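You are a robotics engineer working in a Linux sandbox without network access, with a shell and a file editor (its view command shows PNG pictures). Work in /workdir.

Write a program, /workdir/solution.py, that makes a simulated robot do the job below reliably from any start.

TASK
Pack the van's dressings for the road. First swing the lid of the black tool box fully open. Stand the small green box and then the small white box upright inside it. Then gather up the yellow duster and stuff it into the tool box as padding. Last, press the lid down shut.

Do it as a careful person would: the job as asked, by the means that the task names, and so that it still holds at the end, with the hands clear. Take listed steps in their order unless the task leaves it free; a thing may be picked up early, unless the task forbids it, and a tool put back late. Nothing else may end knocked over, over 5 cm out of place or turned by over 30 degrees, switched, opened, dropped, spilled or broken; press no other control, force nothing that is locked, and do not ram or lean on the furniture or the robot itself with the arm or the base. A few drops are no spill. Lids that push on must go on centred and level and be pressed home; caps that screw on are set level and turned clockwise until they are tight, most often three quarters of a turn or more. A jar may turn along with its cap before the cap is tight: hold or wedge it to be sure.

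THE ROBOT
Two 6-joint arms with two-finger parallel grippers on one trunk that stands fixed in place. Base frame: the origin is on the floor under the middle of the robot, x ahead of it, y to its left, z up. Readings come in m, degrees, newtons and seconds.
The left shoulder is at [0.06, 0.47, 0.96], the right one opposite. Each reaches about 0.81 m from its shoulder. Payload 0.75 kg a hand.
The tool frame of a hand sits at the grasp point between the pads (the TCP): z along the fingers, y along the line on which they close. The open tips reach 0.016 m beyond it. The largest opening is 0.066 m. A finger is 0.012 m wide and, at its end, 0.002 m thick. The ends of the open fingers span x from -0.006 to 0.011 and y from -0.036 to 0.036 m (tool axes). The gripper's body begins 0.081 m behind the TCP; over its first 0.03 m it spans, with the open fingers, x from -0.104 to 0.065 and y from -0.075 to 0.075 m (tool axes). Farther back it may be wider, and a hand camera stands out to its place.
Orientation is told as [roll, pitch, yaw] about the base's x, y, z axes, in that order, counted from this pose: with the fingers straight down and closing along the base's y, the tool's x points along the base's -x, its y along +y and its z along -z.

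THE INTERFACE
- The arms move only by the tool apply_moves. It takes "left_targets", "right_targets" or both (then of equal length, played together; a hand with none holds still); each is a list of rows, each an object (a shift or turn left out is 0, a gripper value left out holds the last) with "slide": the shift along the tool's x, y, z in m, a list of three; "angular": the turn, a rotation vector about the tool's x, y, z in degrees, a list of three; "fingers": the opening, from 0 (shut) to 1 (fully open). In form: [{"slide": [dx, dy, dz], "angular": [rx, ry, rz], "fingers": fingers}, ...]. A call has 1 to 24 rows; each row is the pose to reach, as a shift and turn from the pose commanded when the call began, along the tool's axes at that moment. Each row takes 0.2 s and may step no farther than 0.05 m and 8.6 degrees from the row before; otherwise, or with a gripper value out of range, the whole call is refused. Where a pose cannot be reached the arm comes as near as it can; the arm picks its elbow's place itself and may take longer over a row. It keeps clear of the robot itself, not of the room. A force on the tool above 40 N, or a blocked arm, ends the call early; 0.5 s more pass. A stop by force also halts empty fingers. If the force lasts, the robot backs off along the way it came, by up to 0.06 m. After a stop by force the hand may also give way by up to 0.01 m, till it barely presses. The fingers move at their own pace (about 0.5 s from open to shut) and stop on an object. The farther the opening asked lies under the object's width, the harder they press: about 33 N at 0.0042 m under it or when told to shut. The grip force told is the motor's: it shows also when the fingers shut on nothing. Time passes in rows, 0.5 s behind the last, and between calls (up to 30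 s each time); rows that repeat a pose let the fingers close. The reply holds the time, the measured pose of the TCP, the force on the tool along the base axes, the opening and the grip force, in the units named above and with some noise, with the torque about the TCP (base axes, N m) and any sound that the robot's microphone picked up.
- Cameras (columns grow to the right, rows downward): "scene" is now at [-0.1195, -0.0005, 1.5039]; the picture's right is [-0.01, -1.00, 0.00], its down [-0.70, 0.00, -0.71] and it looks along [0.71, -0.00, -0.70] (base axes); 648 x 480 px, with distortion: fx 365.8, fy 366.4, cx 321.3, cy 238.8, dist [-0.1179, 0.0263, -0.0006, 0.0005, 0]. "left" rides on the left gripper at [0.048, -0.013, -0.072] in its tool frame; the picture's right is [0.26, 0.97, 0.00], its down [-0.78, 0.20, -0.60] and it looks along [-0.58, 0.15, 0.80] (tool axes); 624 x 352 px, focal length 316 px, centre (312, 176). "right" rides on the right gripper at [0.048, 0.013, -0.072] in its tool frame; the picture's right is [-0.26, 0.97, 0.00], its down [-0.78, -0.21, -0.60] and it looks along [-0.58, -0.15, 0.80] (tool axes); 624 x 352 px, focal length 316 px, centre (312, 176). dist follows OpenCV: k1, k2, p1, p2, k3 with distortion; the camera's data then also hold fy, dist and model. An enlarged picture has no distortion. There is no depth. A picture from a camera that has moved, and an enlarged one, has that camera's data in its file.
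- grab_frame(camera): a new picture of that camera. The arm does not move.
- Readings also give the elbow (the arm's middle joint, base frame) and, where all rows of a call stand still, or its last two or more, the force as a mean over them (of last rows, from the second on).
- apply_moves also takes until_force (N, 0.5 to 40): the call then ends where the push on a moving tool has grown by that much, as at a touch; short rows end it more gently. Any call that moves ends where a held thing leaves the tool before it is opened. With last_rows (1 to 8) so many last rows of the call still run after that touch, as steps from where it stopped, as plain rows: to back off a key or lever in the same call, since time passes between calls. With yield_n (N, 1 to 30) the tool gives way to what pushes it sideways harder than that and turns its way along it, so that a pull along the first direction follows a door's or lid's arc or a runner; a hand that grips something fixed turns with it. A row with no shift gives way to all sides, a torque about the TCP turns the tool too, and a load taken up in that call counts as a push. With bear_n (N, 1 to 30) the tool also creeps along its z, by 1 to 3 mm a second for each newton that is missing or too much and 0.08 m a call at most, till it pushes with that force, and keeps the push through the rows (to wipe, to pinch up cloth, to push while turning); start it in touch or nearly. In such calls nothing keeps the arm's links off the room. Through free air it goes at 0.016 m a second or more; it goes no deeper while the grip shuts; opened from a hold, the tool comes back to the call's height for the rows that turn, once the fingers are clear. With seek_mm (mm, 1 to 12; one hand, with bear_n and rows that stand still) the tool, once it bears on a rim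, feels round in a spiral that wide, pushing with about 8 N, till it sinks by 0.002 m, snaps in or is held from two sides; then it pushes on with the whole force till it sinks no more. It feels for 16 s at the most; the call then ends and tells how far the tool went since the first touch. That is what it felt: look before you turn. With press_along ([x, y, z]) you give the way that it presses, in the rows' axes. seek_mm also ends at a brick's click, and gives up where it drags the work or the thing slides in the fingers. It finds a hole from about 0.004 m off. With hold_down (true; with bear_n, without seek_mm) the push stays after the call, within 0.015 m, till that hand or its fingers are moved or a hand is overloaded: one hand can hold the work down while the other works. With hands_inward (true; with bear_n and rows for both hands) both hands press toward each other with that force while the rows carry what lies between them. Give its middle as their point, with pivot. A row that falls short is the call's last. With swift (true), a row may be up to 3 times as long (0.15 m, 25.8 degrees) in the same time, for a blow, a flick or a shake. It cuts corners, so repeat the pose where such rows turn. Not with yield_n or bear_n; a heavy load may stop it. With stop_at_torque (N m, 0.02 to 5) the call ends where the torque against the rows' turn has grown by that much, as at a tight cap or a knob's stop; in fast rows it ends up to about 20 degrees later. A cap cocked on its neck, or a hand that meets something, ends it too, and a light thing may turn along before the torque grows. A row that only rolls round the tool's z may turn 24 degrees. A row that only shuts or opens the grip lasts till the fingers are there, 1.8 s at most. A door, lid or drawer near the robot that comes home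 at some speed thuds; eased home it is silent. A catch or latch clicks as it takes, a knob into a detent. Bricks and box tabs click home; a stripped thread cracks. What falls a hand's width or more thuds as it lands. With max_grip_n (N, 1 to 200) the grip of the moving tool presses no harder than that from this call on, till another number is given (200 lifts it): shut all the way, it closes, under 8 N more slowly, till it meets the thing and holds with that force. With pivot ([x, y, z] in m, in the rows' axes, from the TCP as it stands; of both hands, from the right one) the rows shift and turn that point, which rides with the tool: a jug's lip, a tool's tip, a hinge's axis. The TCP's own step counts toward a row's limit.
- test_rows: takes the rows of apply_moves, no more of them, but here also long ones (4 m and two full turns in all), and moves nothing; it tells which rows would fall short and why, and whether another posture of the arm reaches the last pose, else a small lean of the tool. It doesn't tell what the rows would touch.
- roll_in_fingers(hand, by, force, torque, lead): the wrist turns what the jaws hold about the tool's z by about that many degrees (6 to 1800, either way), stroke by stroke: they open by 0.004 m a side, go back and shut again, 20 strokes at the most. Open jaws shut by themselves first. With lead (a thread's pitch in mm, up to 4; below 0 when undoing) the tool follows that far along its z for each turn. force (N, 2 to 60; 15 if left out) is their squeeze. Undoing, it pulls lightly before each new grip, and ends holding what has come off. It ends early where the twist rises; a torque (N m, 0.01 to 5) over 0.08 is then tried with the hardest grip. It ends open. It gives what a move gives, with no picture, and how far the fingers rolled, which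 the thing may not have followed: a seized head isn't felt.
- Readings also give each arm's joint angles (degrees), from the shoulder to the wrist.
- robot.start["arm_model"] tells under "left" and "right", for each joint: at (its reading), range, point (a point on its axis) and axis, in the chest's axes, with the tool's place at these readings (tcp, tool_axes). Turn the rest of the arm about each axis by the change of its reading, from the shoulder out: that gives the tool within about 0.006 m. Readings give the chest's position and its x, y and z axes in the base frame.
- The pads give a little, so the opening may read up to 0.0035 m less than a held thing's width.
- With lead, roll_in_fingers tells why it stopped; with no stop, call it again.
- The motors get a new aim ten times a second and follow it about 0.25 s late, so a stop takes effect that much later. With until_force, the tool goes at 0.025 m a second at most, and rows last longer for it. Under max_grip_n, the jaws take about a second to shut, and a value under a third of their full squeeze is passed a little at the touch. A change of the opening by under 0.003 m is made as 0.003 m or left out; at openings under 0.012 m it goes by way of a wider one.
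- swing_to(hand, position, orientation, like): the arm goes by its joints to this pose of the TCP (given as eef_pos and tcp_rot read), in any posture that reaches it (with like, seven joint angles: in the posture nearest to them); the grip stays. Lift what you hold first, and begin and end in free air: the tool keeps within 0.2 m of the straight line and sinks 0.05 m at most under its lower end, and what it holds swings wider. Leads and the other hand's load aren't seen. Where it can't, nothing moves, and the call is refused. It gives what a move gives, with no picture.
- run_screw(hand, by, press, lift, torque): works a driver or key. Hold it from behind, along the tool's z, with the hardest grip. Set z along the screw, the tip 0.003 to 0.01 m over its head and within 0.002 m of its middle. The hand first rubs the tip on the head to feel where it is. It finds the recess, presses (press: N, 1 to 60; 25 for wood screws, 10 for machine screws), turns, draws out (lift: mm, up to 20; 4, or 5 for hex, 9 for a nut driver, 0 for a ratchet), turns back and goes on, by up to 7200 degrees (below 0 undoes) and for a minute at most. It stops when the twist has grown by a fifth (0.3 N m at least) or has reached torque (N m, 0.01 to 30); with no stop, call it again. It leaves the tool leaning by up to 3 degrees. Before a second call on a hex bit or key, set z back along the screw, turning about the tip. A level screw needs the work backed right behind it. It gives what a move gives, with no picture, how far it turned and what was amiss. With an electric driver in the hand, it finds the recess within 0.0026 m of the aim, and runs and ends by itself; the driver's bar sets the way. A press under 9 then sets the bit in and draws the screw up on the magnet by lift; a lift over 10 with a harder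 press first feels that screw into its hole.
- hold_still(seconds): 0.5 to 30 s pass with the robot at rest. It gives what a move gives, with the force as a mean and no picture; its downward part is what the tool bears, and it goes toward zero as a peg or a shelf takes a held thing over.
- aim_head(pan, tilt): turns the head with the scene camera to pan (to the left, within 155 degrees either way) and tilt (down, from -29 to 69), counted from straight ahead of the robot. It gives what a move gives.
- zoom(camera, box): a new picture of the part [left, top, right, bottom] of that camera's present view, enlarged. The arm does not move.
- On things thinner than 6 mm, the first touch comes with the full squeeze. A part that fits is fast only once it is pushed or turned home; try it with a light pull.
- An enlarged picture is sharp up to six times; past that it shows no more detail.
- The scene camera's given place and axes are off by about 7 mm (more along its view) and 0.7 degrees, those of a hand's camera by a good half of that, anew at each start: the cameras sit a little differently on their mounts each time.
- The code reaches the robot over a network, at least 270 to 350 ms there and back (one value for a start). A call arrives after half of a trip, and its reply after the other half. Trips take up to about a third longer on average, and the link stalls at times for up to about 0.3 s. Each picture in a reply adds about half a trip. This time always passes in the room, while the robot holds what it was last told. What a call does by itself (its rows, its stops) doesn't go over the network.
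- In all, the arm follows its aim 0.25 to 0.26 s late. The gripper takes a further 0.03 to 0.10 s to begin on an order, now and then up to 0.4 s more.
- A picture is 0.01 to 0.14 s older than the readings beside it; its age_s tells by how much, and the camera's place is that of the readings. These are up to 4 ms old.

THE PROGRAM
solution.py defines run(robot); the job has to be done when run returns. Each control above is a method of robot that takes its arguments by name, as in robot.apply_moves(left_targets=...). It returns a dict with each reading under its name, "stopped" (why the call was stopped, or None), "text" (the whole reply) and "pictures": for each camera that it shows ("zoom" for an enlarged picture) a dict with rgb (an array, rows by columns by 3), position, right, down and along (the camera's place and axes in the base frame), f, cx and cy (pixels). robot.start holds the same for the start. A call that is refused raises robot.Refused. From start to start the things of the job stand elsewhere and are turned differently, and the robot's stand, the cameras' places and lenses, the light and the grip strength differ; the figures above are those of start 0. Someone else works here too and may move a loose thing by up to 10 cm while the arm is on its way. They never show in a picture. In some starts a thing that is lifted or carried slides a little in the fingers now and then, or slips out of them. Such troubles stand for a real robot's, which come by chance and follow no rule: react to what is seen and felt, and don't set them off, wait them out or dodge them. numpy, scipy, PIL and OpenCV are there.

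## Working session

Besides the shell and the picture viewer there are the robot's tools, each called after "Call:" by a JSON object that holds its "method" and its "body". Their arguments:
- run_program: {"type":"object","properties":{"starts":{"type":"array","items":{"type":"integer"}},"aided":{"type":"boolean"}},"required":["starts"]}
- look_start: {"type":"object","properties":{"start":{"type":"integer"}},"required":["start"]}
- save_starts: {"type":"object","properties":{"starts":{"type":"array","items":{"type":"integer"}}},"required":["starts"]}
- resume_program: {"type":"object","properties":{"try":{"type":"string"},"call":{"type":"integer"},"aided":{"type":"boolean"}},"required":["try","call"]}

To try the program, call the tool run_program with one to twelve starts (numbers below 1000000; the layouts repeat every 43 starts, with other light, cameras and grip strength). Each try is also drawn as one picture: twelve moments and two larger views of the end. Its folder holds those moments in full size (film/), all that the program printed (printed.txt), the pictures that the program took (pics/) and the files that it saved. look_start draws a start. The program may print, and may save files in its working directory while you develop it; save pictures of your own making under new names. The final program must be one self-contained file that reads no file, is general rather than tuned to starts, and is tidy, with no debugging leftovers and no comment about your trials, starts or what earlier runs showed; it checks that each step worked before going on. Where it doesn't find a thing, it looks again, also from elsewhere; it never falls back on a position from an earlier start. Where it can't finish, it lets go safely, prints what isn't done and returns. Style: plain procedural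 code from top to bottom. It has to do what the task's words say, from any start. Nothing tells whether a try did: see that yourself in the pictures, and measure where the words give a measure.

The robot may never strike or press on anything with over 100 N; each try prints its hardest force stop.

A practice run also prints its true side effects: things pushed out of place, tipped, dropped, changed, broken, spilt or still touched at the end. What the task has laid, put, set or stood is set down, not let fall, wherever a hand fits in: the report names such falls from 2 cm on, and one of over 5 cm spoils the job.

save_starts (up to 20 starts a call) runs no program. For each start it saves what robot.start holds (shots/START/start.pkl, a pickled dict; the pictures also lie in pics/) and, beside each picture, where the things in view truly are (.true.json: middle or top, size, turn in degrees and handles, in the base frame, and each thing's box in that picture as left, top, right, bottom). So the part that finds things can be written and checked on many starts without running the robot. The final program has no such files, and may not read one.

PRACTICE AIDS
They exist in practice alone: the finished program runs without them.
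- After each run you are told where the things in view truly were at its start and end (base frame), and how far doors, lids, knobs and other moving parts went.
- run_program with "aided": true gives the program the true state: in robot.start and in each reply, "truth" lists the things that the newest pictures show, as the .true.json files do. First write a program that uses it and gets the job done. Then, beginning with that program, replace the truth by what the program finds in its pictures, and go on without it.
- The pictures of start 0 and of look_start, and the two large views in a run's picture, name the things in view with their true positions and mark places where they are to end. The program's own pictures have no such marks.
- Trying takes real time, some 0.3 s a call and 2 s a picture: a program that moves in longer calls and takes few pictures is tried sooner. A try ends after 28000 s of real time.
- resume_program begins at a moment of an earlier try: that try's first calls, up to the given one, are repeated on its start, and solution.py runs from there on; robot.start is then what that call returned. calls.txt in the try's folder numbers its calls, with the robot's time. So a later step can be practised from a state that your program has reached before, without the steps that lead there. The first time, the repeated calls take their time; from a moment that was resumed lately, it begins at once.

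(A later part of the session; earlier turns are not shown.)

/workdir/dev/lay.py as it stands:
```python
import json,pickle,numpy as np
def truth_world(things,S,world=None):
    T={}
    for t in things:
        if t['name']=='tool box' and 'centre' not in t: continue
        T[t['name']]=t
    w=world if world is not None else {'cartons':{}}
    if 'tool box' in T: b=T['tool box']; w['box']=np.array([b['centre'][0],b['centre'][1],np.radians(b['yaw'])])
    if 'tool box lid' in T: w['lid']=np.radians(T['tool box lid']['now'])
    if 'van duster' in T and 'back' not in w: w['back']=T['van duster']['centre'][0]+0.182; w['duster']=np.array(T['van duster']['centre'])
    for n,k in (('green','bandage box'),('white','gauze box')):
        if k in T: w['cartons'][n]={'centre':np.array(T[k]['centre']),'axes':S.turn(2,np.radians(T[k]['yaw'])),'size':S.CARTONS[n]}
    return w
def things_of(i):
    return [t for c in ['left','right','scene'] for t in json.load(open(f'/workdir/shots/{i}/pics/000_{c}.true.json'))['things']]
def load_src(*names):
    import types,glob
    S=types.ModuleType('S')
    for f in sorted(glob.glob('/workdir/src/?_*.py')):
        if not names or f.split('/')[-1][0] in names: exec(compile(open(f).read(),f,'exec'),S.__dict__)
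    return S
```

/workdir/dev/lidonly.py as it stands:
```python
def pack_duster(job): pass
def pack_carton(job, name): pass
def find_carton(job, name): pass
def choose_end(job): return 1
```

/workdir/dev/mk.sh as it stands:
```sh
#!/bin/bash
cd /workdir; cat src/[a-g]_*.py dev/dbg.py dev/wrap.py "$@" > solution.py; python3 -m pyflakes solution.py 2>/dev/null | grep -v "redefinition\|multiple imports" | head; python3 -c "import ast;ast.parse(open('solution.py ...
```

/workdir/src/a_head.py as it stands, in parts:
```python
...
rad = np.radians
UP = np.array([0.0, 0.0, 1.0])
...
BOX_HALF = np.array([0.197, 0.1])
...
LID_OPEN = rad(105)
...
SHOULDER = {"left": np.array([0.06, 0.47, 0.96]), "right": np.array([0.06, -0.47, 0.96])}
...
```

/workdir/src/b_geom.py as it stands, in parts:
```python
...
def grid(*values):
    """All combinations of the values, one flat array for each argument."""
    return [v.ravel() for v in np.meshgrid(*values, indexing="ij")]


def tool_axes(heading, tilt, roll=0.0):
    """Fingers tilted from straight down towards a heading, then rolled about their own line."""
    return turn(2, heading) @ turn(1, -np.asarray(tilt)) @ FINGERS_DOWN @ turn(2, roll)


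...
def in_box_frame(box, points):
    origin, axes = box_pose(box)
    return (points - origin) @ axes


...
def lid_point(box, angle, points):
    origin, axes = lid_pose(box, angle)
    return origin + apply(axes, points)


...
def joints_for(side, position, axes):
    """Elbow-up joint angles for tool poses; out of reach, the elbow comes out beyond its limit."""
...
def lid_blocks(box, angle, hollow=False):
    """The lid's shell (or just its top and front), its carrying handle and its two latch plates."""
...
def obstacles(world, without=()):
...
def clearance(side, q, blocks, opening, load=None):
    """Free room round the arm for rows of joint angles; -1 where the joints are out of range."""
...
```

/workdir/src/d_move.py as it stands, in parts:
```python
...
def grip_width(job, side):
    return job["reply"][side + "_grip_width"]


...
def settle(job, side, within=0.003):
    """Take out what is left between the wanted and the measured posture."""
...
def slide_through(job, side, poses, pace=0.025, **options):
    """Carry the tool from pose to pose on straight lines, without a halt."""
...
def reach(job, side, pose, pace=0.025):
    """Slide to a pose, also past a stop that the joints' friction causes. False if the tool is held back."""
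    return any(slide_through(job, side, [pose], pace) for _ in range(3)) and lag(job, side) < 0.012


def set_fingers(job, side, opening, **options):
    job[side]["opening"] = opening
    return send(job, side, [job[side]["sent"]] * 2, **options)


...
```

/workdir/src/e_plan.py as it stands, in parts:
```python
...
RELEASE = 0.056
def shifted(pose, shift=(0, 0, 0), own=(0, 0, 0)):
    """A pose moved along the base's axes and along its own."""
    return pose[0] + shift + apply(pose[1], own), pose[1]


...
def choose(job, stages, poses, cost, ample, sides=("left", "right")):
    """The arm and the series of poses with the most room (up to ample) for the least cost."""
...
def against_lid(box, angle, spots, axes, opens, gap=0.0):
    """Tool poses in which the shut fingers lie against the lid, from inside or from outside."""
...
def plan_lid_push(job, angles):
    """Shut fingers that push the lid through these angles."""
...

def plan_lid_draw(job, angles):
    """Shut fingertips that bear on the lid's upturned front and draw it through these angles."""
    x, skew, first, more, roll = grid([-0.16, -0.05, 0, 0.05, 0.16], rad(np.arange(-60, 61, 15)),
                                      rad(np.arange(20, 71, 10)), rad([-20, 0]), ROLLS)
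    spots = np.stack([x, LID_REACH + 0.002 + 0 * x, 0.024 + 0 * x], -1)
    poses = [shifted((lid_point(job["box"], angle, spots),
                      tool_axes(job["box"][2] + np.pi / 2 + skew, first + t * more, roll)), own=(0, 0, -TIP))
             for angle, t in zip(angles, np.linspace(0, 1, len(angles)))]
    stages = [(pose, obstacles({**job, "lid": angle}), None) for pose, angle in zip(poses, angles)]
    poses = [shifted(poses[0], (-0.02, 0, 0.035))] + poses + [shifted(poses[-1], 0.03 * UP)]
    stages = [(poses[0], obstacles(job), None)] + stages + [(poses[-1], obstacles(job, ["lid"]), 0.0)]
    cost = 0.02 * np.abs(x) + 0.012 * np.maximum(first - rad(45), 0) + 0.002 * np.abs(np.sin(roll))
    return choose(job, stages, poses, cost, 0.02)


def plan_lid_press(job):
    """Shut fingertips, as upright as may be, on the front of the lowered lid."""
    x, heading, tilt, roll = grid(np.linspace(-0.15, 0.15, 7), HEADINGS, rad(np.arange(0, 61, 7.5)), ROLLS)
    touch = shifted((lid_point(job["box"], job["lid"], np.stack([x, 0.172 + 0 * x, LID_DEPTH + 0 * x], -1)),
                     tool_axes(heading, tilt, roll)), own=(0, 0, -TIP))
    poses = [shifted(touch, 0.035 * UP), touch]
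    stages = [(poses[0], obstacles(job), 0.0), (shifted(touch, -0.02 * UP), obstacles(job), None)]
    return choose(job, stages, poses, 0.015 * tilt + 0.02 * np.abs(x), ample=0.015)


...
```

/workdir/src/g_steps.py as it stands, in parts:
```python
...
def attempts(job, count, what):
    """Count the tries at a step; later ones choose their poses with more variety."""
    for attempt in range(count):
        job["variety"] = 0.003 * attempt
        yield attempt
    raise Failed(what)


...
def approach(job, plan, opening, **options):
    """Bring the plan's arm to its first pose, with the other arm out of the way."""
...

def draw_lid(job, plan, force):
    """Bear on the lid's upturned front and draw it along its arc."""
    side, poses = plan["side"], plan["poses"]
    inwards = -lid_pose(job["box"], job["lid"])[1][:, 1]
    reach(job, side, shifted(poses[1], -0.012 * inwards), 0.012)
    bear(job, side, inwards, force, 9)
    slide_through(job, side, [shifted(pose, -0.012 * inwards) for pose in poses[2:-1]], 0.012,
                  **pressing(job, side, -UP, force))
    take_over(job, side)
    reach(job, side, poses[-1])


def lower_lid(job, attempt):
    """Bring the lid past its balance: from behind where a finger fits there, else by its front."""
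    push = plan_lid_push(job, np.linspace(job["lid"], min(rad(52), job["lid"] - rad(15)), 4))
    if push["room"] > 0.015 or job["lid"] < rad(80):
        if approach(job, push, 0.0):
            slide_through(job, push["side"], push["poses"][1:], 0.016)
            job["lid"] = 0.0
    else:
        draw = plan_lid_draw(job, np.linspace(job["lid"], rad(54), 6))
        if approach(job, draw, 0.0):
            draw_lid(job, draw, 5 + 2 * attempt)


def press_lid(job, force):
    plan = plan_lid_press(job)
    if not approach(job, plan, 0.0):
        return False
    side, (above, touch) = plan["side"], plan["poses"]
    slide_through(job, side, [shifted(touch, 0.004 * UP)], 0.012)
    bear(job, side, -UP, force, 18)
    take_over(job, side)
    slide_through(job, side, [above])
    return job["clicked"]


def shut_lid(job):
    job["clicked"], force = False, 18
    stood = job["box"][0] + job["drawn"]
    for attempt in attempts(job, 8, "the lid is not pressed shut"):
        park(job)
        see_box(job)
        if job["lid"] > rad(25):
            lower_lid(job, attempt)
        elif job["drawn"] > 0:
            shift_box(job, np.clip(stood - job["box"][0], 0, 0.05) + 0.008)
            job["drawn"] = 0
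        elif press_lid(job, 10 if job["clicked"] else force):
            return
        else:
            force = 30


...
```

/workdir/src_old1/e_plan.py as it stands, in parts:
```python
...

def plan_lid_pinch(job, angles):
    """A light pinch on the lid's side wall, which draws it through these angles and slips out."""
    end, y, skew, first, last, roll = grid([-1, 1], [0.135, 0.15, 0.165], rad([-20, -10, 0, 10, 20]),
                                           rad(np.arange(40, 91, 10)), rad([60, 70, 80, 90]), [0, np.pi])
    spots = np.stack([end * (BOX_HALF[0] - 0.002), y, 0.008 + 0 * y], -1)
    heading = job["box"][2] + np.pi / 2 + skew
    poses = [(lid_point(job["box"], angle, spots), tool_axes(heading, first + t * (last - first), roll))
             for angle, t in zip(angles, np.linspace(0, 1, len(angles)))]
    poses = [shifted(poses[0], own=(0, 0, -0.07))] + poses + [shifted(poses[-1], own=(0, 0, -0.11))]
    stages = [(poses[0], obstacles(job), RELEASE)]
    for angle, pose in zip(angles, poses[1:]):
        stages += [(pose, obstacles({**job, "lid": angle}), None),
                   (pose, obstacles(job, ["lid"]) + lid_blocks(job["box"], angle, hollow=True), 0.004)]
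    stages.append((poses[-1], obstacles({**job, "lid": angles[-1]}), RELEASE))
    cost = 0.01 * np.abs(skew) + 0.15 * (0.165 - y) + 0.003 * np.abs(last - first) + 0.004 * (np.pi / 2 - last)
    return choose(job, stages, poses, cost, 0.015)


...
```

```bash
cd /workdir/dev; python3 showlog.py ../runs/015_start66 64 90 | cut -c1-150; echo;  python3 showlog.py ../runs/015_start85 17 75 | cut -c1-150 | grep -v "push\|sw "
```

```text
64 zoom scene
   # fitbox [0.472 0.121] -88.1 lid 107.6  0.51
   # plan_lid_push left room -0.024 pick None cpu 0.1
   # plan_lid_draw left room 0.051 pick None cpu 0.0
65 ap l 170.1 [616 294 1243] e [-1 1 1] F [-19 4 -12] g0.0/19
66 ap l 171.7 [640 295 1220] e [0 1 1] F [-20 4 -12] g0.0/19
67 ap l 174.3 [633 294 1216] e [-7 0 -4] F [22 -5 24] g0.0/19 lid102.6
68 ap l 180.1 [443 292 1101] e .. F [13 -4 3] g0.0/20 lid105.0
69 ap l 181.1 [440 293 1096] e .. F [13 -8 6] g0.0/19
70 sw l 182.1 [440 293 1094] e [0 0 -1] F [8 -4 4] g0.0/19
71 ap l 185.2 [459 288 1229] e [-1 2 -1] F [-12 4 -14] g0.0/19
72 ap l 187.7 [300 471 1156] e [0 1 -2] F [12 0 8] g0.0/20
73 zoom scene
   # fitbox [0.472 0.121] -88.2 lid 107.8  0.52
   # plan_lid_push left room -0.025 pick None cpu 0.2
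   # plan_lid_draw left room 0.058 pick None cpu 0.0
74 ap l 192.4 [615 290 1244] e [-2 -1 1] F [-18 8 -11] g0.0/19
75 ap l 194.2 [639 291 1221] e [-1 1 1] F [-20 6 -11] g0.0/19
76 ap l 196.8 [630 290 1220] e [-10 -1 0] F [21 -7 26] g0.0/19 lid102.3
77 ap l 202.5 [507 288 1117] e .. F [15 -7 4] g0.0/20 lid105.0
78 ap l 205.9 [446 287 1022] e .. F [8 -6 2] g0.0/19
79 sw l 207.1 [446 287 1022] e [0 0 0] F [5 -3 1] g0.0/19
80 ap l 211.1 [454 287 1224] e [-2 3 -1] F [-9 6 -10] g0.0/20
81 ap l 213.9 [299 471 1156] e [0 1 -1] F [1 -1 -8] g0.0/19
82 zoom scene
   # fitbox [0.472 0.121] -88.1 lid 107.8  0.52
   # plan_lid_push left room -0.025 pick None cpu 0.3
   # plan_lid_draw left room 0.049 pick None cpu 0.1
83 ap l 220.9 [616 294 1243] e [-1 0 0] F [-20 5 -11] g0.0/19
84 ap l 222.6 [640 295 1220] e [0 1 1] F [-21 4 -12] g0.0/19
85 ap l 225.2 [628 295 1213] e [-11 2 -7] F [19 -4 27] g0.0/19 lid101.2
86 ap l 231.0 [436 294 1104] e .. F [14 -5 4] g0.0/19 lid2.4 box[519 120 942]-101/0
87 ap l 232.1 [433 295 1098] e .. F [13 -5 7] g0.0/19
88 sw l 233.2 [432 295 1097] e [0 0 -1] F [6 -3 3] g0.0/19
89 ap l 236.2 [458 287 1228] e [-1 1 -2] F [-13 4 -13] g0.0/19

17 zoom scene
   # fitbox [0.406 0.069] -89.5 lid 103.3  0.53
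   # lid_overlap -> -0.004
18 zoom scene
   # fitbox [0.406 0.069] -89.5 lid 103.3  0.53
   # plan_lid_draw left room 0.018 pick None cpu 0.1
19 ap l 38.8 [300 470 1158] e [0 0 0] F [0 0 -2] g0.0/15
20 ap l 42.7 [551 129 1247] e [0 2 3] F [-13 8 -8] g0.0/14
21 ap l 44.0 [552 127 1243] e [1 0 -2] F [1 -1 7] g0.0/15
22 ap l 45.6 [573 128 1219] e [-1 1 -3] F [2 -1 7] g0.0/14
23 ap l 48.3 [574 128 1216] e [0 0 -5] F [20 -14 22] g0.0/15 lid103.7 box[409 70 942]-90/0
24 ap l 53.9 [445 126 1148] e [46 1 -59] F [12 -13 4] g0.0/14 lid103.8 box[409 70 941]-90/0
25 ap l 57.1 [394 126 1095] e .. F [9 -13 2] g0.0/15
27 ap l 60.8 [396 128 1225] e [1 2 0] F [-8 11 -11] g0.0/14
28 ap l 64.5 [300 469 1154] e [1 -1 -3] F [12 -1 9] g0.0/15
29 zoom scene
   # fitbox [0.406 0.069] -89.4 lid 103.2  0.54
   # plan_lid_draw left room 0.019 pick None cpu 0.1
30 ap l 69.9 [549 127 1246] e [-2 0 1] F [-17 12 -13] g0.0/14
31 ap l 71.6 [573 129 1220] e [0 1 -2] F [0 -3 8] g0.0/15
32 ap l 74.2 [575 129 1216] e [2 1 -6] F [9 -7 11] g0.0/15 box[409 70 942]-90/0
33 ap l 79.3 [388 132 1135] e .. F [13 -13 7] g0.0/15 lid103.9 box[409 70 941]-90/0
35 ap l 83.0 [399 126 1228] e [1 2 -2] F [-11 13 -15] g0.0/14
36 ap l 86.7 [299 470 1152] e [-1 0 -5] F [13 0 8] g0.0/15
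37 zoom scene
   # fitbox [0.406 0.069] -89.4 lid 103.4  0.54
   # plan_lid_draw left room 0.029 pick None cpu 0.1
38 ap l 92.1 [545 228 1245] e [-3 -2 -1] F [-15 11 -11] g0.0/14
39 ap l 93.4 [548 229 1246] e [0 -2 1] F [-13 9 -10] g0.0/15
40 ap l 95.0 [572 231 1219] e [2 0 -3] F [-1 -1 6] g0.0/15
41 ap l 97.7 [574 230 1214] e [3 0 -8] F [15 -11 20] g0.0/15 box[409 70 942]-90/0
42 ap l 102.7 [381 229 1123] e .. F [9 -12 6] g0.0/14
44 ap l 106.5 [396 229 1228] e [0 0 -2] F [-9 10 -12] g0.0/15
45 ap l 110.0 [300 470 1154] e [1 0 -4] F [12 -2 8] g0.0/14
46 zoom scene
   # fitbox [0.406 0.069] -89.3 lid 103.7  0.54
   # plan_lid_draw left room 0.029 pick None cpu 0.1
47 ap l 115.5 [552 229 1248] e [3 -2 3] F [-14 10 -12] g0.0/15
48 ap l 116.7 [551 227 1247] e [3 -4 3] F [15 -12 12] g0.0/15
49 ap l 118.0 [548 232 1246] e [0 1 1] F [17 -14 13] g0.0/14
50 ap l 119.6 [568 234 1223] e [-4 2 2] F [-2 1 4] g0.0/15
51 ap l 122.2 [568 233 1215] e [-3 3 -6] F [18 -13 21] g0.0/15 lid103.7
52 ap l 127.9 [426 231 1124] e .. F [10 -10 3] g0.0/15 lid104.0 box[409 70 941]-89/0
53 ap l 130.4 [389 233 1072] e .. F [6 -12 1] g0.0/15
55 ap l 134.4 [392 232 1223] e [0 3 -1] F [-6 11 -9] g0.0/15
56 ap l 138.2 [300 470 1156] e [1 0 -1] F [12 -1 7] g0.0/15
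57 zoom scene
   # fitbox [0.406 0.069] -89.2 lid 103.8  0.55
   # plan_lid_draw left room 0.035 pick None cpu 0.1
58 ap l 145.7 [494 268 1234] e .. F [-12 10 -11] g0.0/15
59 ap l 148.5 [550 126 1244] e [1 1 3] F [-6 7 -2] g0.0/15
60 ap l 150.2 [573 125 1214] e [0 0 -5] F [-3 2 4] g0.0/14
61 ap l 152.8 [569 126 1212] e [-4 1 -6] F [16 -15 22] g0.0/15 lid102.7 box[409 70 942]-89/0
62 ap l 157.9 [383 127 1167] e [-16 5 -42] F [-1 -3 9] g0.0/15 lid41.7 box[422 68 942]-91/0
64 ap l 161.2 [396 124 1227] e [0 2 -1] F [-8 13 -12] g0.0/14 lid2.2 box[422 68 942]-91/0
65 ap l 167.0 [359 423 1163] e [59 -47 5] F [13 -4 9] g0.0/15
66 ap l 169.6 [300 470 1154] e [0 0 -3] F [13 -1 8] g0.0/15
67 zoom scene
   # fitbox [0.422 0.069] -90.6 lid 2.6  0.50
   # plan_lid_press left room 0.035 pick None cpu 0.0
68 ap l 174.2 [358 167 1111] e [-1 -2 -2] F [0 2 2] g0.0/14
69 ap l 176.4 [357 168 1082] e [-2 -2 0] F [13 -13 11] g0.0/15 lid1.8
70 ap l 180.9 [354 169 1076] e [-4 -1 -6] F [9 -9 28] g0.0/15 lid-0.0 heard: click
72 ap l 184.1 [359 170 1112] e [0 1 -2] F [-13 13 -11] g0.0/14
   # press_lid -> True
73 ap l 187.5 [300 468 1155] e [0 -2 -3] F [12 0 7] g0.0/15
```

```bash
cd /workdir/dev; ls ../runs/015_start85/film ../runs/015_start66/film; ls ../runs/013_start16/pics | head -50 | tr '\n' ' '
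```

```text
../runs/015_start66/film:
00_0s.png
01_14s.png
02_27s.png
03_46s.png
04_62s.png
05_87s.png
06_106s.png
07_132s.png
08_148s.png
09_180s.png
10_206s.png
11_236s.png

../runs/015_start85/film:
00_0s.png
01_7s.png
02_26s.png
03_43s.png
04_54s.png
05_79s.png
06_92s.png
07_110s.png
08_128s.png
09_146s.png
10_176s.png
11_188s.png
000_left.json 000_left.png 000_right.json 000_right.png 000_scene.json 000_scene.png 004_scene.json 004_scene.png 006_scene.json 006_scene.png 007_zoom.json 007_zoom.png 016_zoom.json 016_zoom.png 017_zoom.json 017_zoom.png 021_right.json 021_right.png 023_right.json 023_right.png 027_zoom.json 027_zoom.png 046_zoom.json 046_zoom.png 067_zoom.json 067_zoom.png 083_zoom.json 083_zoom.png 090_zoom.json 090_zoom.png 
```

```bash
cd /workdir/dev; cat > f6.py <<'E'
from lay import *
import time,sys
S=load_src('a','b','c','e'); globals().update({k:v for k,v in S.__dict__.items() if k[0]!='_'})
def d(p):
    if 'side' not in p: return '     none    '
    z=p['poses'][1][1][:,2]
    return '%s%3d t%3d h%4d'%(p['side'][0],max(-99,p['room']*1000),np.degrees(np.arccos(-z[2])),np.degrees(np.arctan2(z[1],z[0])))
def push(job,angles,sides=('left','right'),verbose=0):
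    x, y, gap, heading, tilt, roll = grid([-0.18,-.165,.165,0.18], [0.11,0.15, 0.19], [0.015], rad(np.r_[-105:-29:7.5,30:106:7.5]), rad(np.arange(45, 121, 15)), rad(np.arange(0,360,45)))
    spots, axes = np.stack([x, y, 0 * x], -1), tool_axes(heading, tilt, roll)
    poses = [against_lid(job["box"], angles[0], spots, axes, False, gap[:, None])]
    stages = [(poses[0], obstacles(job), 0.0)]
    for angle in angles:
        poses.append(against_lid(job["box"], angle, spots, axes, False))
        stages += [(poses[-1], obstacles({**job, "lid": angle}), None), (poses[-1], obstacles(job, ["lid"]), 0.0)]
    p=choose(job, stages, poses, 0.05 * (0.19 - y), 0.03,sides)
    if 'side' in p:
        p['y']=y[p['index']]
        if verbose:
            k=p['index']; print([int(1000*clearance(p['side'],joints_for(p['side'],P[0][k],P[1][k]),b,o)[0]) for P,b,o in stages])
    return p
if __name__=='__main__':
  for i in (7,11,12,16,18,19,20,23,28,29,30,32,37,38,42):
    line='%2d'%i
    for drag in (0,.04,.08):
        w=truth_world(things_of(i),S); w['variety']=0; w['random']=np.random.default_rng(0); w['lid']=LID_OPEN; w['cartons']={}
        if drag==0: line+=' front %3d'%((w['box'][0]-w['back']+.365)*1e3)
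        w['box'][0]-=drag
        p=push(w,rad([105,87,70,52])); line+=' | '+d(p)+' y%.2f'%p.get('y',0)
    w['box'][0]+=drag-(.035 if i in(11,30) else 0); w['lid']=rad(76)
    for s in SHOULDER: line+=' || '+d(push(w,rad([76,64,52]),[s]))
    print(line,flush=True)
E
python3 f6.py
```

```text
 7 front 109 | r 10 t119 h  67 y0.11 | r 14 t119 h  90 y0.11 | r 14 t119 h  90 y0.19 || l 13 t 59 h -52 || r 13 t 59 h  52
11 front 197 | r-37 t 90 h  59 y0.11 | r -8 t105 h  59 y0.11 | r 11 t119 h  75 y0.11 || l  8 t 45 h -29 || r 12 t 45 h  44
12 front 109 | l 10 t119 h -67 y0.11 | l 14 t119 h -90 y0.11 | r 14 t119 h  90 y0.19 || l 14 t 45 h -52 || r 13 t 59 h  52
16 front 153 | l -7 t105 h -52 y0.11 | l 10 t119 h -67 y0.11 | l 14 t119 h -90 y0.11 || l 11 t 75 h -67 || r 11 t 75 h  67
18 front 124 | r  5 t119 h  67 y0.11 | r 13 t119 h  82 y0.11 | r 13 t119 h  82 y0.19 || l 15 t 75 h -52 || r 13 t 59 h  52
19 front 109 | l 10 t119 h -67 y0.11 | l 14 t119 h -90 y0.11 | r 14 t119 h  90 y0.19 || l 14 t 45 h -52 || r 13 t 59 h  52
20 front 140 | l 10 t119 h -67 y0.11 | l 14 t119 h -90 y0.11 | l 14 t 59 h -52 y0.19 || l 14 t 75 h -90 || r  8 t 75 h  67
23 front 137 | l -3 t119 h -52 y0.11 | l 11 t119 h -75 y0.11 | l 14 t119 h -97 y0.11 || l 13 t 75 h -45 || r  9 t105 h  67
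28 front 109 | l 10 t119 h -67 y0.11 | l 14 t119 h -90 y0.11 | r 14 t119 h  90 y0.19 || l 14 t 45 h -52 || r 13 t 59 h  52
29 front 109 | l 10 t119 h -67 y0.11 | l 14 t119 h -90 y0.11 | l 14 t119 h -90 y0.19 || l 13 t 59 h -52 || r 12 t105 h  82
30 front 195 | r-31 t 90 h  59 y0.11 | r -7 t105 h  59 y0.11 | r 12 t119 h  75 y0.11 || l  8 t 45 h -29 || r 13 t 45 h  44
32 front 130 | r 11 t119 h  67 y0.11 | r 14 t119 h  90 y0.11 | r 14 t119 h  82 y0.19 || l  9 t 75 h -75 || r 14 t 90 h  97
37 front 120 | r 14 t119 h  90 y0.11 | r 15 t119 h  90 y0.19 | r 15 t 59 h  52 y0.19 || l  6 t 59 h -52 || r 15 t 59 h  82
38 front 121 | r 12 t119 h  75 y0.11 | r 15 t119 h  90 y0.11 | r 15 t119 h  82 y0.19 || l 11 t 75 h -52 || r 14 t 90 h  97
42 front 168 | l-21 t105 h -52 y0.11 | l  0 t119 h -52 y0.11 | l 13 t119 h -82 y0.11 || l  8 t 45 h -29 || r  9 t 75 h  59
```

```bash
cd /workdir; python3 - <<'E'
p='src/e_plan.py'; s=open(p).read()
i=s.index('def plan_lid_draw'); j=s.index('def plan_lid_press')
s=s[:i]+'''def plan_lid_pinch(job):
    """A light pinch on the lid's side wall that draws it past its balance. The lid then sinks on the
    opened fingers, which tip down so that they can slip out from under its front without catching."""
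    end, y, skew, first, last, roll = grid([-1, 1], [0.15, 0.165], rad([-20, -10, 0, 10, 20]),
                                           rad([60, 70, 80, 90]), rad([50, 60]), [0, np.pi])
    angles = [job["lid"], rad(82), rad(58), rad(40), rad(24)]
    tilts = [first, (first + np.pi / 2) / 2, np.pi / 2, (last + np.pi / 2) / 2, last]
    poses = [(lid_point(job["box"], angle, np.stack([end * (BOX_HALF[0] - 0.002), y, depth + 0 * y], -1)),
              tool_axes(job["box"][2] + np.pi / 2 + skew, tilt + 0 * y, roll))
             for angle, depth, tilt in zip(angles, (0.008, 0.008, 0.008, -0.004, -0.02), tilts)]
    poses = [shifted(poses[0], own=(0, 0, -0.07))] + poses + [shifted(poses[-1], own=(0, 0, -0.09))]
    stages = [(poses[0], obstacles(job), RELEASE)]
    for angle, pose in zip(angles, poses[1:]):
        walls = lid_blocks(job["box"], angle, hollow=True) if angle > rad(50) else []
        stages += [(pose, obstacles({**job, "lid": angle}), None), (pose, obstacles(job, ["lid"]) + walls, 0.004)]
    stages.append((poses[-1], obstacles({**job, "lid": 0}), RELEASE))
    cost = 0.01 * np.abs(skew) + 0.15 * (0.165 - y) + 0.003 * (np.pi / 2 - first) + 0.003 * last
    return choose(job, stages, poses, cost, 0.015)


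'''+s[j:]
open(p,'w').write(s)
p='src/g_steps.py'; s=open(p).read()
i=s.index('def draw_lid'); j=s.index('def press_lid')
s=s[:i]+'''def draw_lid(job, plan):
    """Pinch the lid, bear down a little so that the box stays, draw the lid over and let it down."""
    side, poses = plan["side"], plan["poses"]
    reach(job, side, poses[1], 0.015)
    settle(job, side)
    set_fingers(job, side, 0.0, max_grip_n=6)
    if grip_width(job, side) < 0.002:
        set_fingers(job, side, RELEASE)
        reach(job, side, poses[0])
        return
    for pose, drop in zip(poses[1:4], (0.007, 0.007, 0)):
        reach(job, side, shifted(pose, -drop * UP), 0.014)
    set_fingers(job, side, 0.03)
    for pose in poses[4:]:
        reach(job, side, pose, 0.016)
    job["lid"] = 0.0


def lower_lid(job):
    """Bring the lid past its balance: from behind where a finger fits there, else by its side wall."""
    push = plan_lid_push(job, np.linspace(job["lid"], min(rad(52), job["lid"] - rad(15)), 4))
    pinch = plan_lid_pinch(job)
    if push["room"] > min(0.015, pinch["room"]) or job["lid"] < rad(85):
        if approach(job, push, 0.0):
            slide_through(job, push["side"], push["poses"][1:], 0.016)
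            job["lid"] = 0.0
    elif approach(job, pinch, RELEASE):
        draw_lid(job, pinch)


'''+s[j:]
s=s.replace('lower_lid(job, attempt)','lower_lid(job)').replace('''    for attempt in attempts(job, 8, "the lid is not pressed''','''    for _ in attempts(job, 8, "the lid is not pressed''')
open(p,'w').write(s)
p='dev/wrap.py'; s=open(p).read()
s=s.replace('plan_lid_draw','plan_lid_pinch')
open(p,'w').write(s)
E
cd dev; cat > f7.py <<'E'
from lay import *
S=load_src('a','b','c','e'); globals().update({k:v for k,v in S.__dict__.items() if k[0]!='_'})
for i in (7,11,12,16,18,19,20,23,28,29,30,32,37,38,42):
    w=truth_world(things_of(i),S); w['variety']=0; w['random']=np.random.default_rng(0); w['lid']=LID_OPEN; w['cartons']={}
    if i in (11,30): w['box'][0]-=.037
    p=plan_lid_pinch(w)
    if 'side' not in p: print(i,'none'); continue
    q=np.degrees([joints_for(p['side'],*x) for x in p['poses']])
    print(i,p['side'],'room %.0f'%(p['room']*1e3),'tilts',[int(np.degrees(np.arccos(-x[1][2,2]))) for x in p['poses'][1:-1]],'h %.0f'%np.degrees(np.arctan2(*p['poses'][1][1][1::-1,2])),in_box_frame(w['box'],p['poses'][1][0]).round(3),'qmin',q.min(0).astype(int),'qmax',q.max(0).astype(int))
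E
python3 f7.py
```

```text
7 left room 16 tilts [90, 90, 90, 74, 59] h 0 [-0.195  0.153  0.267] qmin [ -81   -6   89   62   49 -116] qmax [-47  16 111 104  75 -98]
11 right room 16 tilts [90, 90, 90, 74, 59] h -3 [0.195 0.153 0.267] qmin [  55    0   94 -100   60  103] qmax [ 91  13 107 -59  87 113]
12 right room 16 tilts [90, 90, 90, 74, 59] h 0 [0.195 0.153 0.267] qmin [  48   -2   85 -102   50   97] qmax [ 81  19 107 -61  76 114]
16 right room 16 tilts [90, 90, 90, 74, 59] h 1 [0.195 0.153 0.267] qmin [  45    0   73 -102   45   93] qmax [ 74  27 102 -62  69 113]
18 right room 16 tilts [90, 90, 90, 74, 59] h -1 [0.195 0.153 0.267] qmin [  55    2   86 -100   57  100] qmax [ 88  18 103 -60  83 112]
19 right room 16 tilts [90, 90, 90, 74, 59] h 0 [0.195 0.153 0.267] qmin [  54   -3   94 -102   56  101] qmax [ 90  13 110 -60  83 114]
20 left room 16 tilts [90, 90, 90, 74, 59] h 7 [-0.195  0.153  0.267] qmin [ -87  -31  121   59   44 -124] qmax [ -32   -7  138  115   88 -100]
23 right room 16 tilts [90, 90, 90, 74, 59] h 0 [0.195 0.153 0.267] qmin [ 46  11  49 -98  46  89] qmax [ 72  40  87 -61  69 106]
28 right room 16 tilts [90, 90, 90, 74, 59] h 0 [0.195 0.153 0.267] qmin [ 57   6  82 -98  58 100] qmax [ 90  21  99 -60  84 111]
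29 right room 16 tilts [90, 90, 90, 74, 59] h 0 [0.195 0.153 0.267] qmin [  44    0   75 -103   45   93] qmax [ 73  25 103 -62  69 114]
30 right room 16 tilts [90, 90, 90, 74, 59] h -4 [0.195 0.153 0.267] qmin [  53   -4  101 -101   60  105] qmax [ 92   8 113 -59  88 115]
32 right room 16 tilts [90, 90, 90, 74, 59] h -5 [0.195 0.153 0.267] qmin [  47    0   86 -101   54   99] qmax [ 81  18 106 -61  80 113]
37 right room 16 tilts [90, 90, 90, 74, 59] h -13 [0.195 0.153 0.267] qmin [ 53  10  87 -96  67 103] qmax [ 86  18  97 -58  93 110]
38 right room 16 tilts [90, 90, 90, 74, 59] h -6 [0.195 0.153 0.267] qmin [ 53  11  75 -96  60  98] qmax [ 84  25  92 -60  85 108]
42 right room 7 tilts [59, 74, 90, 70, 50] h 0 [0.195 0.153 0.267] qmin [  46    0   58 -100   53   57] qmax [ 75  24 101 -47  75 113]
```

```bash
cd /workdir; dev/mk.sh dev/lidonly.py
```

```text
(no output)
```

Call:
{"method": "run_program", "body": {"starts": [66,73,63,85], "aided": true}}

```text
start 66: the program ran to its end; ended at 118 s after 45 calls; force stops 0; side effects: tool box was pushed out of place; picture: runs/016_start66/film.png
truly, at the start (base frame, m): tool box lid middle [0.583, 0.121, 1.12], turned to 68.0 degrees (shut 0.0, open 105.0); bandage box middle [0.478, -0.139, 0.912], turned 14.0 degrees; tool box top [0.478, 0.12, 0.884], turned -90.0 degrees; gauze box middle [0.503, -0.294, 0.92], turned -45.0 degrees; van duster middle [0.523, 0.45, 0.881], its own corners [[0.334, 0.546, 0.882], [0.346, 0.344, 0.881], [0.704, 0.36, 0.881], [0.693, 0.562, 0.881]], 100% lying open; tool box middle [0.478, 0.12, 0.941], turned -90.0 degrees; torch middle [0.47, 0.65, 0.902], turned -70.0 degrees; loading list board middle [0.691, 0.5, 1.242], turned -90.0 degrees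; gate key middle [0.691, -0.305, 1.25], turned -90.0 degrees; cleaning list board middle [0.691, 0.3, 1.242], turned -90.0 degrees
truly, at the end (base frame, m): tool box lid middle [0.395, -0.125, 1.047], turned to -0.0 degrees (shut 0.0, open 105.0); gauze box middle [0.513, -0.312, 0.92], turned -32.0 degrees; van duster middle [0.523, 0.45, 0.881], its own corners [[0.334, 0.546, 0.882], [0.346, 0.344, 0.881], [0.704, 0.36, 0.881], [0.693, 0.562, 0.881]], 100% lying open; tool box middle [0.396, -0.125, 0.942], turned -103.0 degrees; torch middle [0.47, 0.65, 0.902], turned -70.0 degrees; loading list board middle [0.691, 0.5, 1.242], turned -90.0 degrees; gate key middle [0.691, -0.305, 1.25], turned -90.0 degrees
truly, parts that move: tool box lid turns from 0 (shut) to 105 (open) degrees: 68 at the start, -0 to 105 on the way, -0 at the end

start 73: the program ran to its end; ended at 188 s after 66 calls; force stops 0; side effects: tool box was pushed out of place; picture: runs/016_start73/film.png
truly, at the start (base frame, m): tool box lid middle [0.49, 0.025, 1.12], turned to 68.0 degrees (shut 0.0, open 105.0); bandage box middle [0.247, -0.248, 0.912], turned -14.0 degrees; tool box top [0.385, 0.033, 0.884], turned -94.0 degrees; gauze box middle [0.317, -0.344, 0.92], turned -27.0 degrees; van duster middle [0.373, 0.4, 0.881], its own corners [[0.184, 0.496, 0.882], [0.196, 0.294, 0.881], [0.554, 0.31, 0.881], [0.543, 0.512, 0.881]], 100% lying open; tool box middle [0.385, 0.033, 0.941], turned -94.0 degrees; loading list board middle [0.541, 0.45, 1.242], turned -90.0 degrees; gate key middle [0.541, -0.355, 1.25], turned -90.0 degrees; torch middle [0.32, 0.6, 0.902], turned -70.0 degrees; kiosk key middle [0.541, -0.28, 1.25], turned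 -90.0 degrees; daily check board middle [0.541, 0.65, 1.242], turned -90.0 degrees; cleaning list board middle [0.541, 0.25, 1.242], turned -90.0 degrees; ramp key middle [0.541, -0.205, 1.25], turned -90.0 degrees
truly, at the end (base frame, m): tool box lid middle [0.334, -0.014, 1.047], turned to -0.0 degrees (shut 0.0, open 105.0); bandage box middle [0.247, -0.248, 0.912], turned -14.0 degrees; gauze box middle [0.317, -0.344, 0.92], turned -27.0 degrees; van duster middle [0.373, 0.4, 0.881], its own corners [[0.184, 0.496, 0.882], [0.196, 0.294, 0.881], [0.554, 0.31, 0.881], [0.543, 0.512, 0.881]], 100% lying open; tool box middle [0.335, -0.015, 0.942], turned -108.0 degrees; loading list board middle [0.541, 0.45, 1.242], turned -90.0 degrees; gate key middle [0.541, -0.355, 1.25], turned -90.0 degrees; torch middle [0.32, 0.6, 0.902], turned -70.0 degrees; kiosk key middle [0.541, -0.28, 1.25], turned -90.0 degrees; daily check board middle [0.541, 0.65, 1.242], turned -90.0 degrees; cleaning list board middle [0.565, 0.25, 1.242], turned -90.0 degrees; ramp key middle [0.541, -0.205, 1.25], turned -90.0 degrees
truly, parts that move: tool box lid turns from 0 (shut) to 105 (open) degrees: 68 at the start, -0 to 105 on the way, -0 at the end

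start 63: the program ran to its end; ended at 117 s after 49 calls; force stops 0; side effects: none; picture: runs/016_start63/film.png
truly, at the start (base frame, m): tool box lid middle [0.485, 0.137, 1.12], turned to 68.0 degrees (shut 0.0, open 105.0); bandage box middle [0.365, -0.141, 0.912], turned -59.0 degrees; tool box top [0.38, 0.125, 0.884], turned -83.0 degrees; gauze box middle [0.397, -0.342, 0.92], turned -30.0 degrees; van duster middle [0.423, 0.45, 0.881], its own corners [[0.234, 0.546, 0.882], [0.246, 0.344, 0.881], [0.604, 0.36, 0.881], [0.593, 0.562, 0.881]], 100% lying open; tool box middle [0.38, 0.125, 0.941], turned -83.0 degrees; loading list board middle [0.591, 0.5, 1.242], turned -90.0 degrees; torch middle [0.37, 0.65, 0.902], turned -70.0 degrees; gate key middle [0.591, -0.305, 1.25], turned -90.0 degrees; cleaning list board middle [0.591, 0.3, 1.242], turned -90.0 degrees; daily check board middle [0.591, 0.7, 1.242], turned -90.0 degrees; kiosk key middle [0.591, -0.23, 1.25], turned -90.0 degrees; ramp key middle [0.591, -0.155, 1.25], turned -90.0 degrees
truly, at the end (base frame, m): tool box lid middle [0.369, 0.125, 1.047], turned to -0.0 degrees (shut 0.0, open 105.0); bandage box middle [0.365, -0.141, 0.912], turned -59.0 degrees; gauze box middle [0.397, -0.342, 0.92], turned -30.0 degrees; van duster middle [0.423, 0.45, 0.881], its own corners [[0.234, 0.546, 0.882], [0.246, 0.344, 0.881], [0.604, 0.36, 0.881], [0.593, 0.562, 0.881]], 100% lying open; tool box middle [0.37, 0.125, 0.942], turned -88.0 degrees; loading list board middle [0.591, 0.5, 1.242], turned -90.0 degrees; torch middle [0.37, 0.65, 0.902], turned -70.0 degrees; gate key middle [0.591, -0.305, 1.25], turned -90.0 degrees; cleaning list board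 middle [0.591, 0.3, 1.242], turned -90.0 degrees; daily check board middle [0.591, 0.7, 1.242], turned -90.0 degrees; kiosk key middle [0.591, -0.23, 1.25], turned -90.0 degrees; ramp key middle [0.591, -0.155, 1.25], turned -90.0 degrees
truly, parts that move: tool box lid turns from 0 (shut) to 105 (open) degrees: 68 at the start, -0 to 105 on the way, -0 at the end

start 85: the program ran to its end; ended at 128 s after 50 calls; force stops 0; side effects: tool box was pushed out of place; picture: runs/016_start85/film.png
truly, at the start (base frame, m): tool box lid middle [0.514, 0.07, 1.12], turned to 68.0 degrees (shut 0.0, open 105.0); bandage box middle [0.283, -0.256, 0.912], turned -102.0 degrees; tool box top [0.409, 0.07, 0.884], turned -90.0 degrees; gauze box middle [0.387, -0.307, 0.92], turned -63.0 degrees; van duster middle [0.423, 0.45, 0.881], its own corners [[0.234, 0.546, 0.882], [0.246, 0.344, 0.881], [0.604, 0.36, 0.881], [0.593, 0.562, 0.881]], 100% lying open; tool box middle [0.409, 0.07, 0.941], turned -90.0 degrees; loading list board middle [0.591, 0.5, 1.242], turned -90.0 degrees; torch middle [0.37, 0.65, 0.902], turned -70.0 degrees; gate key middle [0.591, -0.305, 1.25], turned -90.0 degrees; cleaning list board middle [0.591, 0.3, 1.242], turned -90.0 degrees; daily check board middle [0.591, 0.7, 1.242], turned -90.0 degrees; kiosk key middle [0.591, -0.23, 1.25], turned -90.0 degrees; ramp key middle [0.591, -0.155, 1.25], turned -90.0 degrees
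truly, at the end (base frame, m): tool box lid middle [0.33, 0.161, 1.047], turned to -0.0 degrees (shut 0.0, open 105.0); bandage box middle [0.283, -0.256, 0.912], turned -102.0 degrees; gauze box middle [0.387, -0.307, 0.92], turned -63.0 degrees; van duster middle [0.422, 0.453, 0.881], its own corners [[0.235, 0.551, 0.882], [0.249, 0.348, 0.881], [0.601, 0.359, 0.881], [0.594, 0.562, 0.881]], 100% lying open; tool box middle [0.331, 0.161, 0.942], turned -74.0 degrees; loading list board middle [0.591, 0.5, 1.242], turned -90.0 degrees; torch middle [0.37, 0.65, 0.902], turned -70.0 degrees; gate key middle [0.591, -0.305, 1.25], turned -90.0 degrees; cleaning list board middle [0.615, 0.302, 1.242], turned -90.0 degrees; daily check board middle [0.591, 0.7, 1.242], turned -90.0 degrees; kiosk key middle [0.591, -0.23, 1.25], turned -90.0 degrees; ramp key middle [0.591, -0.155, 1.25], turned -90.0 degrees
truly, parts that move: tool box lid turns from 0 (shut) to 105 (open) degrees: 68 at the start, -0 to 105 on the way, -0 at the end
```

```bash
cd /workdir/dev; for s in 66 63 85; do python3 showlog.py ../runs/016_start$s 18 40 | cut -c1-170 | grep -v "push\|sw "; echo; done; python3 showlog.py ../runs/016_start73 30 50 | cut -c1-170 | grep -v "push\|sw "
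```

```text
   # fitbox [0.473 0.121] -88.2 lid 110.9  0.57
   # lid_overlap -> -0.034
18 zoom scene
   # fitbox [0.472 0.121] -88.2 lid 110.9  0.57
   # plan_lid_pinch right room 0.016 pick None cpu 0.0
19 ap r 38.4 [299 -470 1155] e [-1 0 -2] F [11 0 8] g55.7/0
20 ap r 43.5 [560 -72 1145] e [0 0 -3] F [-10 -14 -2] g55.7/0
21 ap r 44.8 [560 -72 1144] e [0 0 -3] F [-10 -15 -2] g55.7/0
22 ap r 48.2 [631 -70 1146] e [1 -1 -1] F [-20 -20 -5] g55.7/0
23 ap r 53.5 [639 -82 1147] e [9 -12 0] F [-2 -7 1] g4.8/5 box[479 125 942]-88/0
24 ap r 54.7 [639 -82 1142] e [9 -12 1] F [17 11 10] g5.0/5 box[479 126 942]-88/0
   # reach right -> False
25 ap r 58.0 [578 -83 1146] e [7 -11 -1] F [19 15 3] g4.8/5 lid81.3
   # reach right -> False
26 ap r 60.9 [517 -81 1127] e [6 -7 -9] F [16 15 0] g5.0/6 lid56.4 box[478 131 942]-89/0
   # reach right -> False
27 ap r 62.7 [517 -81 1126] e [6 -7 -9] F [-1 -2 0] g30.0/0 lid48.8 box[477 131 942]-89/0
28 ap r 65.0 [468 -75 1083] e [1 0 -15] F [14 19 -5] g30.2/0 lid36.8 box[468 130 942]-91/0
   # reach right -> False
29 ap r 66.8 [437 -76 1038] e [-2 0 -10] F [9 20 -2] g30.2/0 lid25.7
30 ap r 69.5 [361 -80 1080] e [0 -1 -11] F [7 15 -3] g30.0/0 lid40.8 box[416 111 942]-106/0
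31 ap r 74.2 [298 -470 1155] e [-1 0 -2] F [11 1 8] g30.0/0 lid105.0 G[517 -222 912]69/0 W[513 -312 920]-32/0 box[402 -128 942]-102/0
32 zoom scene
   # fitbox [ 0.398 -0.124] -100.6 lid 106.8  0.62
   # plan_lid_pinch left room 0.016 pick None cpu 0.1
33 ap r 78.6 [298 -471 1155] e [-2 -1 -2] F [8 1 4] g0.0/14
34 ap r 84.4 [564 -399 1049] e .. F [-17 4 -1] g0.0/14
35 ap r 86.7 [597 -348 1107] e [-1 2 -2] F [-20 3 1] g0.0/14
36 ap r 87.9 [598 -349 1109] e [0 1 -1] F [-14 2 2] g0.0/13
37 ap r 93.5 [436 -319 1152] e [-1 1 -2] F [15 -3 -2] g0.0/13 lid2.4 box[396 -125 942]-103/0
38 ap r 98.8 [300 -469 1155] e [0 1 -2] F [0 -1 -10] g0.0/14
39 zoom scene
   # fitbox [ 0.395 -0.119] -102.8 lid 1.4  0.60
   # plan_lid_press right room 0.035 pick None cpu 0.0
40 ap r 104.0 [331 -106 1107] e [-1 0 -3] F [-15 -20 -16] g0.0/14

   # fitbox [0.377 0.125] -83.6 lid 104.7  0.52
   # lid_overlap -> -0.022
18 zoom scene
   # fitbox [0.377 0.125] -83.6 lid 104.4  0.52
   # plan_lid_pinch right room 0.016 pick None cpu 0.1
19 ap r 37.5 [300 -470 1157] e [0 0 0] F [2 0 2] g56.0/0
20 ap r 43.4 [509 -144 1214] e .. F [-5 -5 0] g56.0/0
21 ap r 45.2 [479 -63 1146] e [0 -3 -2] F [2 2 6] g56.0/0
22 ap r 46.4 [478 -60 1144] e [-1 1 -4] F [-9 -16 -3] g56.0/0
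23 ap r 47.6 [479 -58 1149] e [0 3 1] F [-8 -16 -2] g56.0/0
24 ap r 48.9 [478 -58 1145] e [-1 2 -3] F [11 15 0] g56.0/0
25 ap r 51.7 [549 -52 1146] e [0 1 -2] F [-14 -16 -3] g56.0/0
26 ap r 56.6 [548 -49 1147] e [-1 4 -1] F [-11 -14 0] g5.1/7 box[380 126 942]-84/0
27 ap r 57.8 [548 -49 1146] e [0 3 6] F [11 13 12] g5.1/7
28 ap r 60.4 [494 -63 1150] e [3 -5 4] F [14 15 4] g4.6/6 lid94.3 box[370 125 942]-88/0
29 ap r 63.0 [429 -66 1145] e [-3 0 9] F [7 14 6] g5.1/7 lid69.3
30 ap r 64.4 [428 -67 1142] e [-3 -1 6] F [4 9 3] g30.1/0
31 ap r 66.4 [387 -71 1094] e [0 -1 -5] F [7 16 -1] g30.1/0
32 ap r 68.2 [358 -74 1044] e [-2 0 -3] F [7 17 0] g30.1/0
33 ap r 70.9 [281 -84 1088] e [-1 -2 -4] F [0 -1 -9] g30.1/0
34 ap r 75.8 [298 -470 1156] e [-2 0 -1] F [1 1 -7] g30.1/0
35 zoom scene
   # fitbox [0.368 0.123] -87.8 lid 69.3  0.70
   # plan_lid_pinch right room 0.016 pick None cpu 0.1
36 ap l 82.8 [483 300 1307] e .. F [-14 6 -16] g0.0/17
37 ap l 84.7 [491 304 1225] e [-1 0 3] F [-5 0 -2] g0.0/18
38 ap l 85.9 [492 305 1216] e [0 0 -7] F [4 -2 9] g0.0/18
39 ap l 87.1 [492 305 1217] e [0 0 -6] F [-15 3 -14] g0.0/18
40 ap l 88.3 [492 306 1225] e [1 1 2] F [-4 -1 -11] g0.0/18

   # fitbox [0.407 0.069] -89.5 lid 103.1  0.53
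   # lid_overlap -> -0.004
18 zoom scene
   # fitbox [0.407 0.069] -89.5 lid 103.1  0.53
   # plan_lid_pinch left room 0.016 pick None cpu 0.1
19 ap l 36.8 [300 470 1158] e [0 0 0] F [0 0 -1] g56.0/0
20 ap l 42.5 [486 373 1171] e .. F [0 0 6] g56.0/0
21 ap l 44.6 [481 266 1144] e [-1 2 -4] F [0 0 6] g56.0/0
22 ap l 45.9 [481 263 1145] e [-1 -1 -3] F [-7 10 -2] g56.0/0
23 ap l 47.2 [482 262 1148] e [0 -3 0] F [-9 10 -3] g56.0/0
24 ap l 48.4 [483 265 1147] e [1 1 -2] F [10 -9 1] g56.0/0
25 ap l 51.2 [551 264 1148] e [-1 -2 0] F [-12 6 -3] g56.0/0
26 ap l 56.7 [555 272 1149] e [3 7 1] F [-4 10 0] g5.2/6 lid103.4 box[408 64 942]-90/0
27 ap l 57.9 [554 272 1149] e [2 7 8] F [10 -1 12] g5.3/7 lid103.0
28 ap l 60.6 [497 272 1151] e [0 8 4] F [13 -2 2] g5.0/6 lid81.2
29 ap l 63.5 [438 270 1130] e [1 5 -6] F [12 -6 -3] g5.3/7 lid56.5 box[407 61 942]-90/0
30 ap l 65.8 [438 270 1130] e [1 5 -6] F [2 -1 1] g30.2/0 lid45.3
31 ap l 68.3 [392 263 1088] e [0 -1 -10] F [13 -12 -6] g30.4/1 lid36.1 box[398 62 942]-88/0
32 ap l 70.1 [363 264 1042] e [-2 0 -4] F [7 -13 -2] g30.4/0 lid25.9
33 ap l 73.6 [287 263 1088] e [0 0 -4] F [2 -2 -11] g30.2/0 lid41.5 box[345 76 942]-74/0
34 ap l 78.3 [300 470 1156] e [1 0 -1] F [-9 -1 -11] g30.2/0 lid105.0 box[331 161 941]-74/0
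35 zoom scene
   # fitbox [0.329 0.16 ] -73.7 lid 104.4  0.64
   # plan_lid_pinch right room 0.016 pick None cpu 0.1
36 ap l 82.3 [300 470 1156] e [1 -1 -1] F [-7 0 -8] g0.0/17
37 ap l 88.2 [476 453 1272] e .. F [-1 2 6] g0.0/17
38 ap l 91.5 [515 406 1146] e [0 -1 -3] F [9 3 0] g0.0/17
39 ap l 92.8 [515 406 1148] e [0 -1 0] F [-4 -2 -5] g0.0/17
40 ap l 98.5 [340 353 1186] e [14 2 -2] F [12 4 -1] g0.0/17 lid2.2 box[331 161 942]-74/0

   # fitbox [0.345 0.038] -91.9 lid 104.9  0.55
   # lid_overlap -> -0.014
30 zoom scene
   # fitbox [0.345 0.038] -91.9 lid 105.1  0.54
   # plan_lid_pinch right room 0.016 pick None cpu 0.1
31 ap r 79.3 [298 -469 1154] e [-2 1 -3] F [0 0 -2] g56.4/0
32 ap r 84.9 [422 -162 1146] e [1 -2 -2] F [1 1 5] g56.4/0
33 ap r 85.9 [421 -162 1145] e [0 -1 -2] F [2 1 6] g56.4/0
34 ap r 88.6 [489 -163 1146] e [-1 0 0] F [-10 -10 -2] g56.4/0
35 ap r 93.7 [491 -163 1147] e [1 0 1] F [-7 -8 0] g4.9/6 box[347 35 942]-92/0
36 ap r 95.0 [490 -162 1146] e [0 0 6] F [4 4 10] g4.9/6
37 ap r 97.3 [432 -166 1149] e [1 -5 1] F [11 11 2] g4.6/5 lid90.4 box[338 37 942]-95/0
38 ap r 99.8 [370 -160 1138] e [-1 -1 1] F [5 12 2] g4.9/6 lid63.1
39 ap r 102.0 [370 -160 1136] e [-1 -1 0] F [-2 -4 -1] g29.7/0 lid49.3 box[339 37 942]-95/0
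40 ap r 104.1 [326 -158 1089] e [0 -1 -9] F [7 13 -5] g29.7/0 lid34.9
41 ap r 105.7 [296 -156 1041] e [-2 0 -6] F [4 14 -2] g30.0/0 lid24.7
42 ap r 108.5 [222 -155 1085] e [1 -1 -7] F [5 3 -13] g30.0/0 lid37.6 box[290 23 942]-109/0
43 ap r 113.7 [299 -470 1156] e [0 0 -1] F [2 2 -8] g29.7/0 lid105.0 box[285 -10 942]-108/0
44 zoom scene
   # fitbox [ 0.284 -0.009] -107.2 lid 104.4  0.67
   # plan_lid_pinch left room 0.016 pick None cpu 0.1
45 ap r 118.4 [300 -470 1157] e [0 0 0] F [2 1 -7] g0.0/0
46 ap r 124.1 [367 -287 1266] e .. F [0 -1 4] g0.0/0
47 ap r 127.6 [464 -259 1146] e [-3 0 -2] F [1 0 6] g0.0/0
48 ap r 128.8 [465 -258 1144] e [-2 1 -4] F [-12 -2 0] g0.0/0
49 ap r 130.0 [467 -259 1148] e [1 1 -1] F [-8 -1 0] g0.0/0
50 ap r 135.7 [307 -210 1189] e [30 -9 2] F [13 5 2] g0.0/0 lid-0.0 heard: click
```

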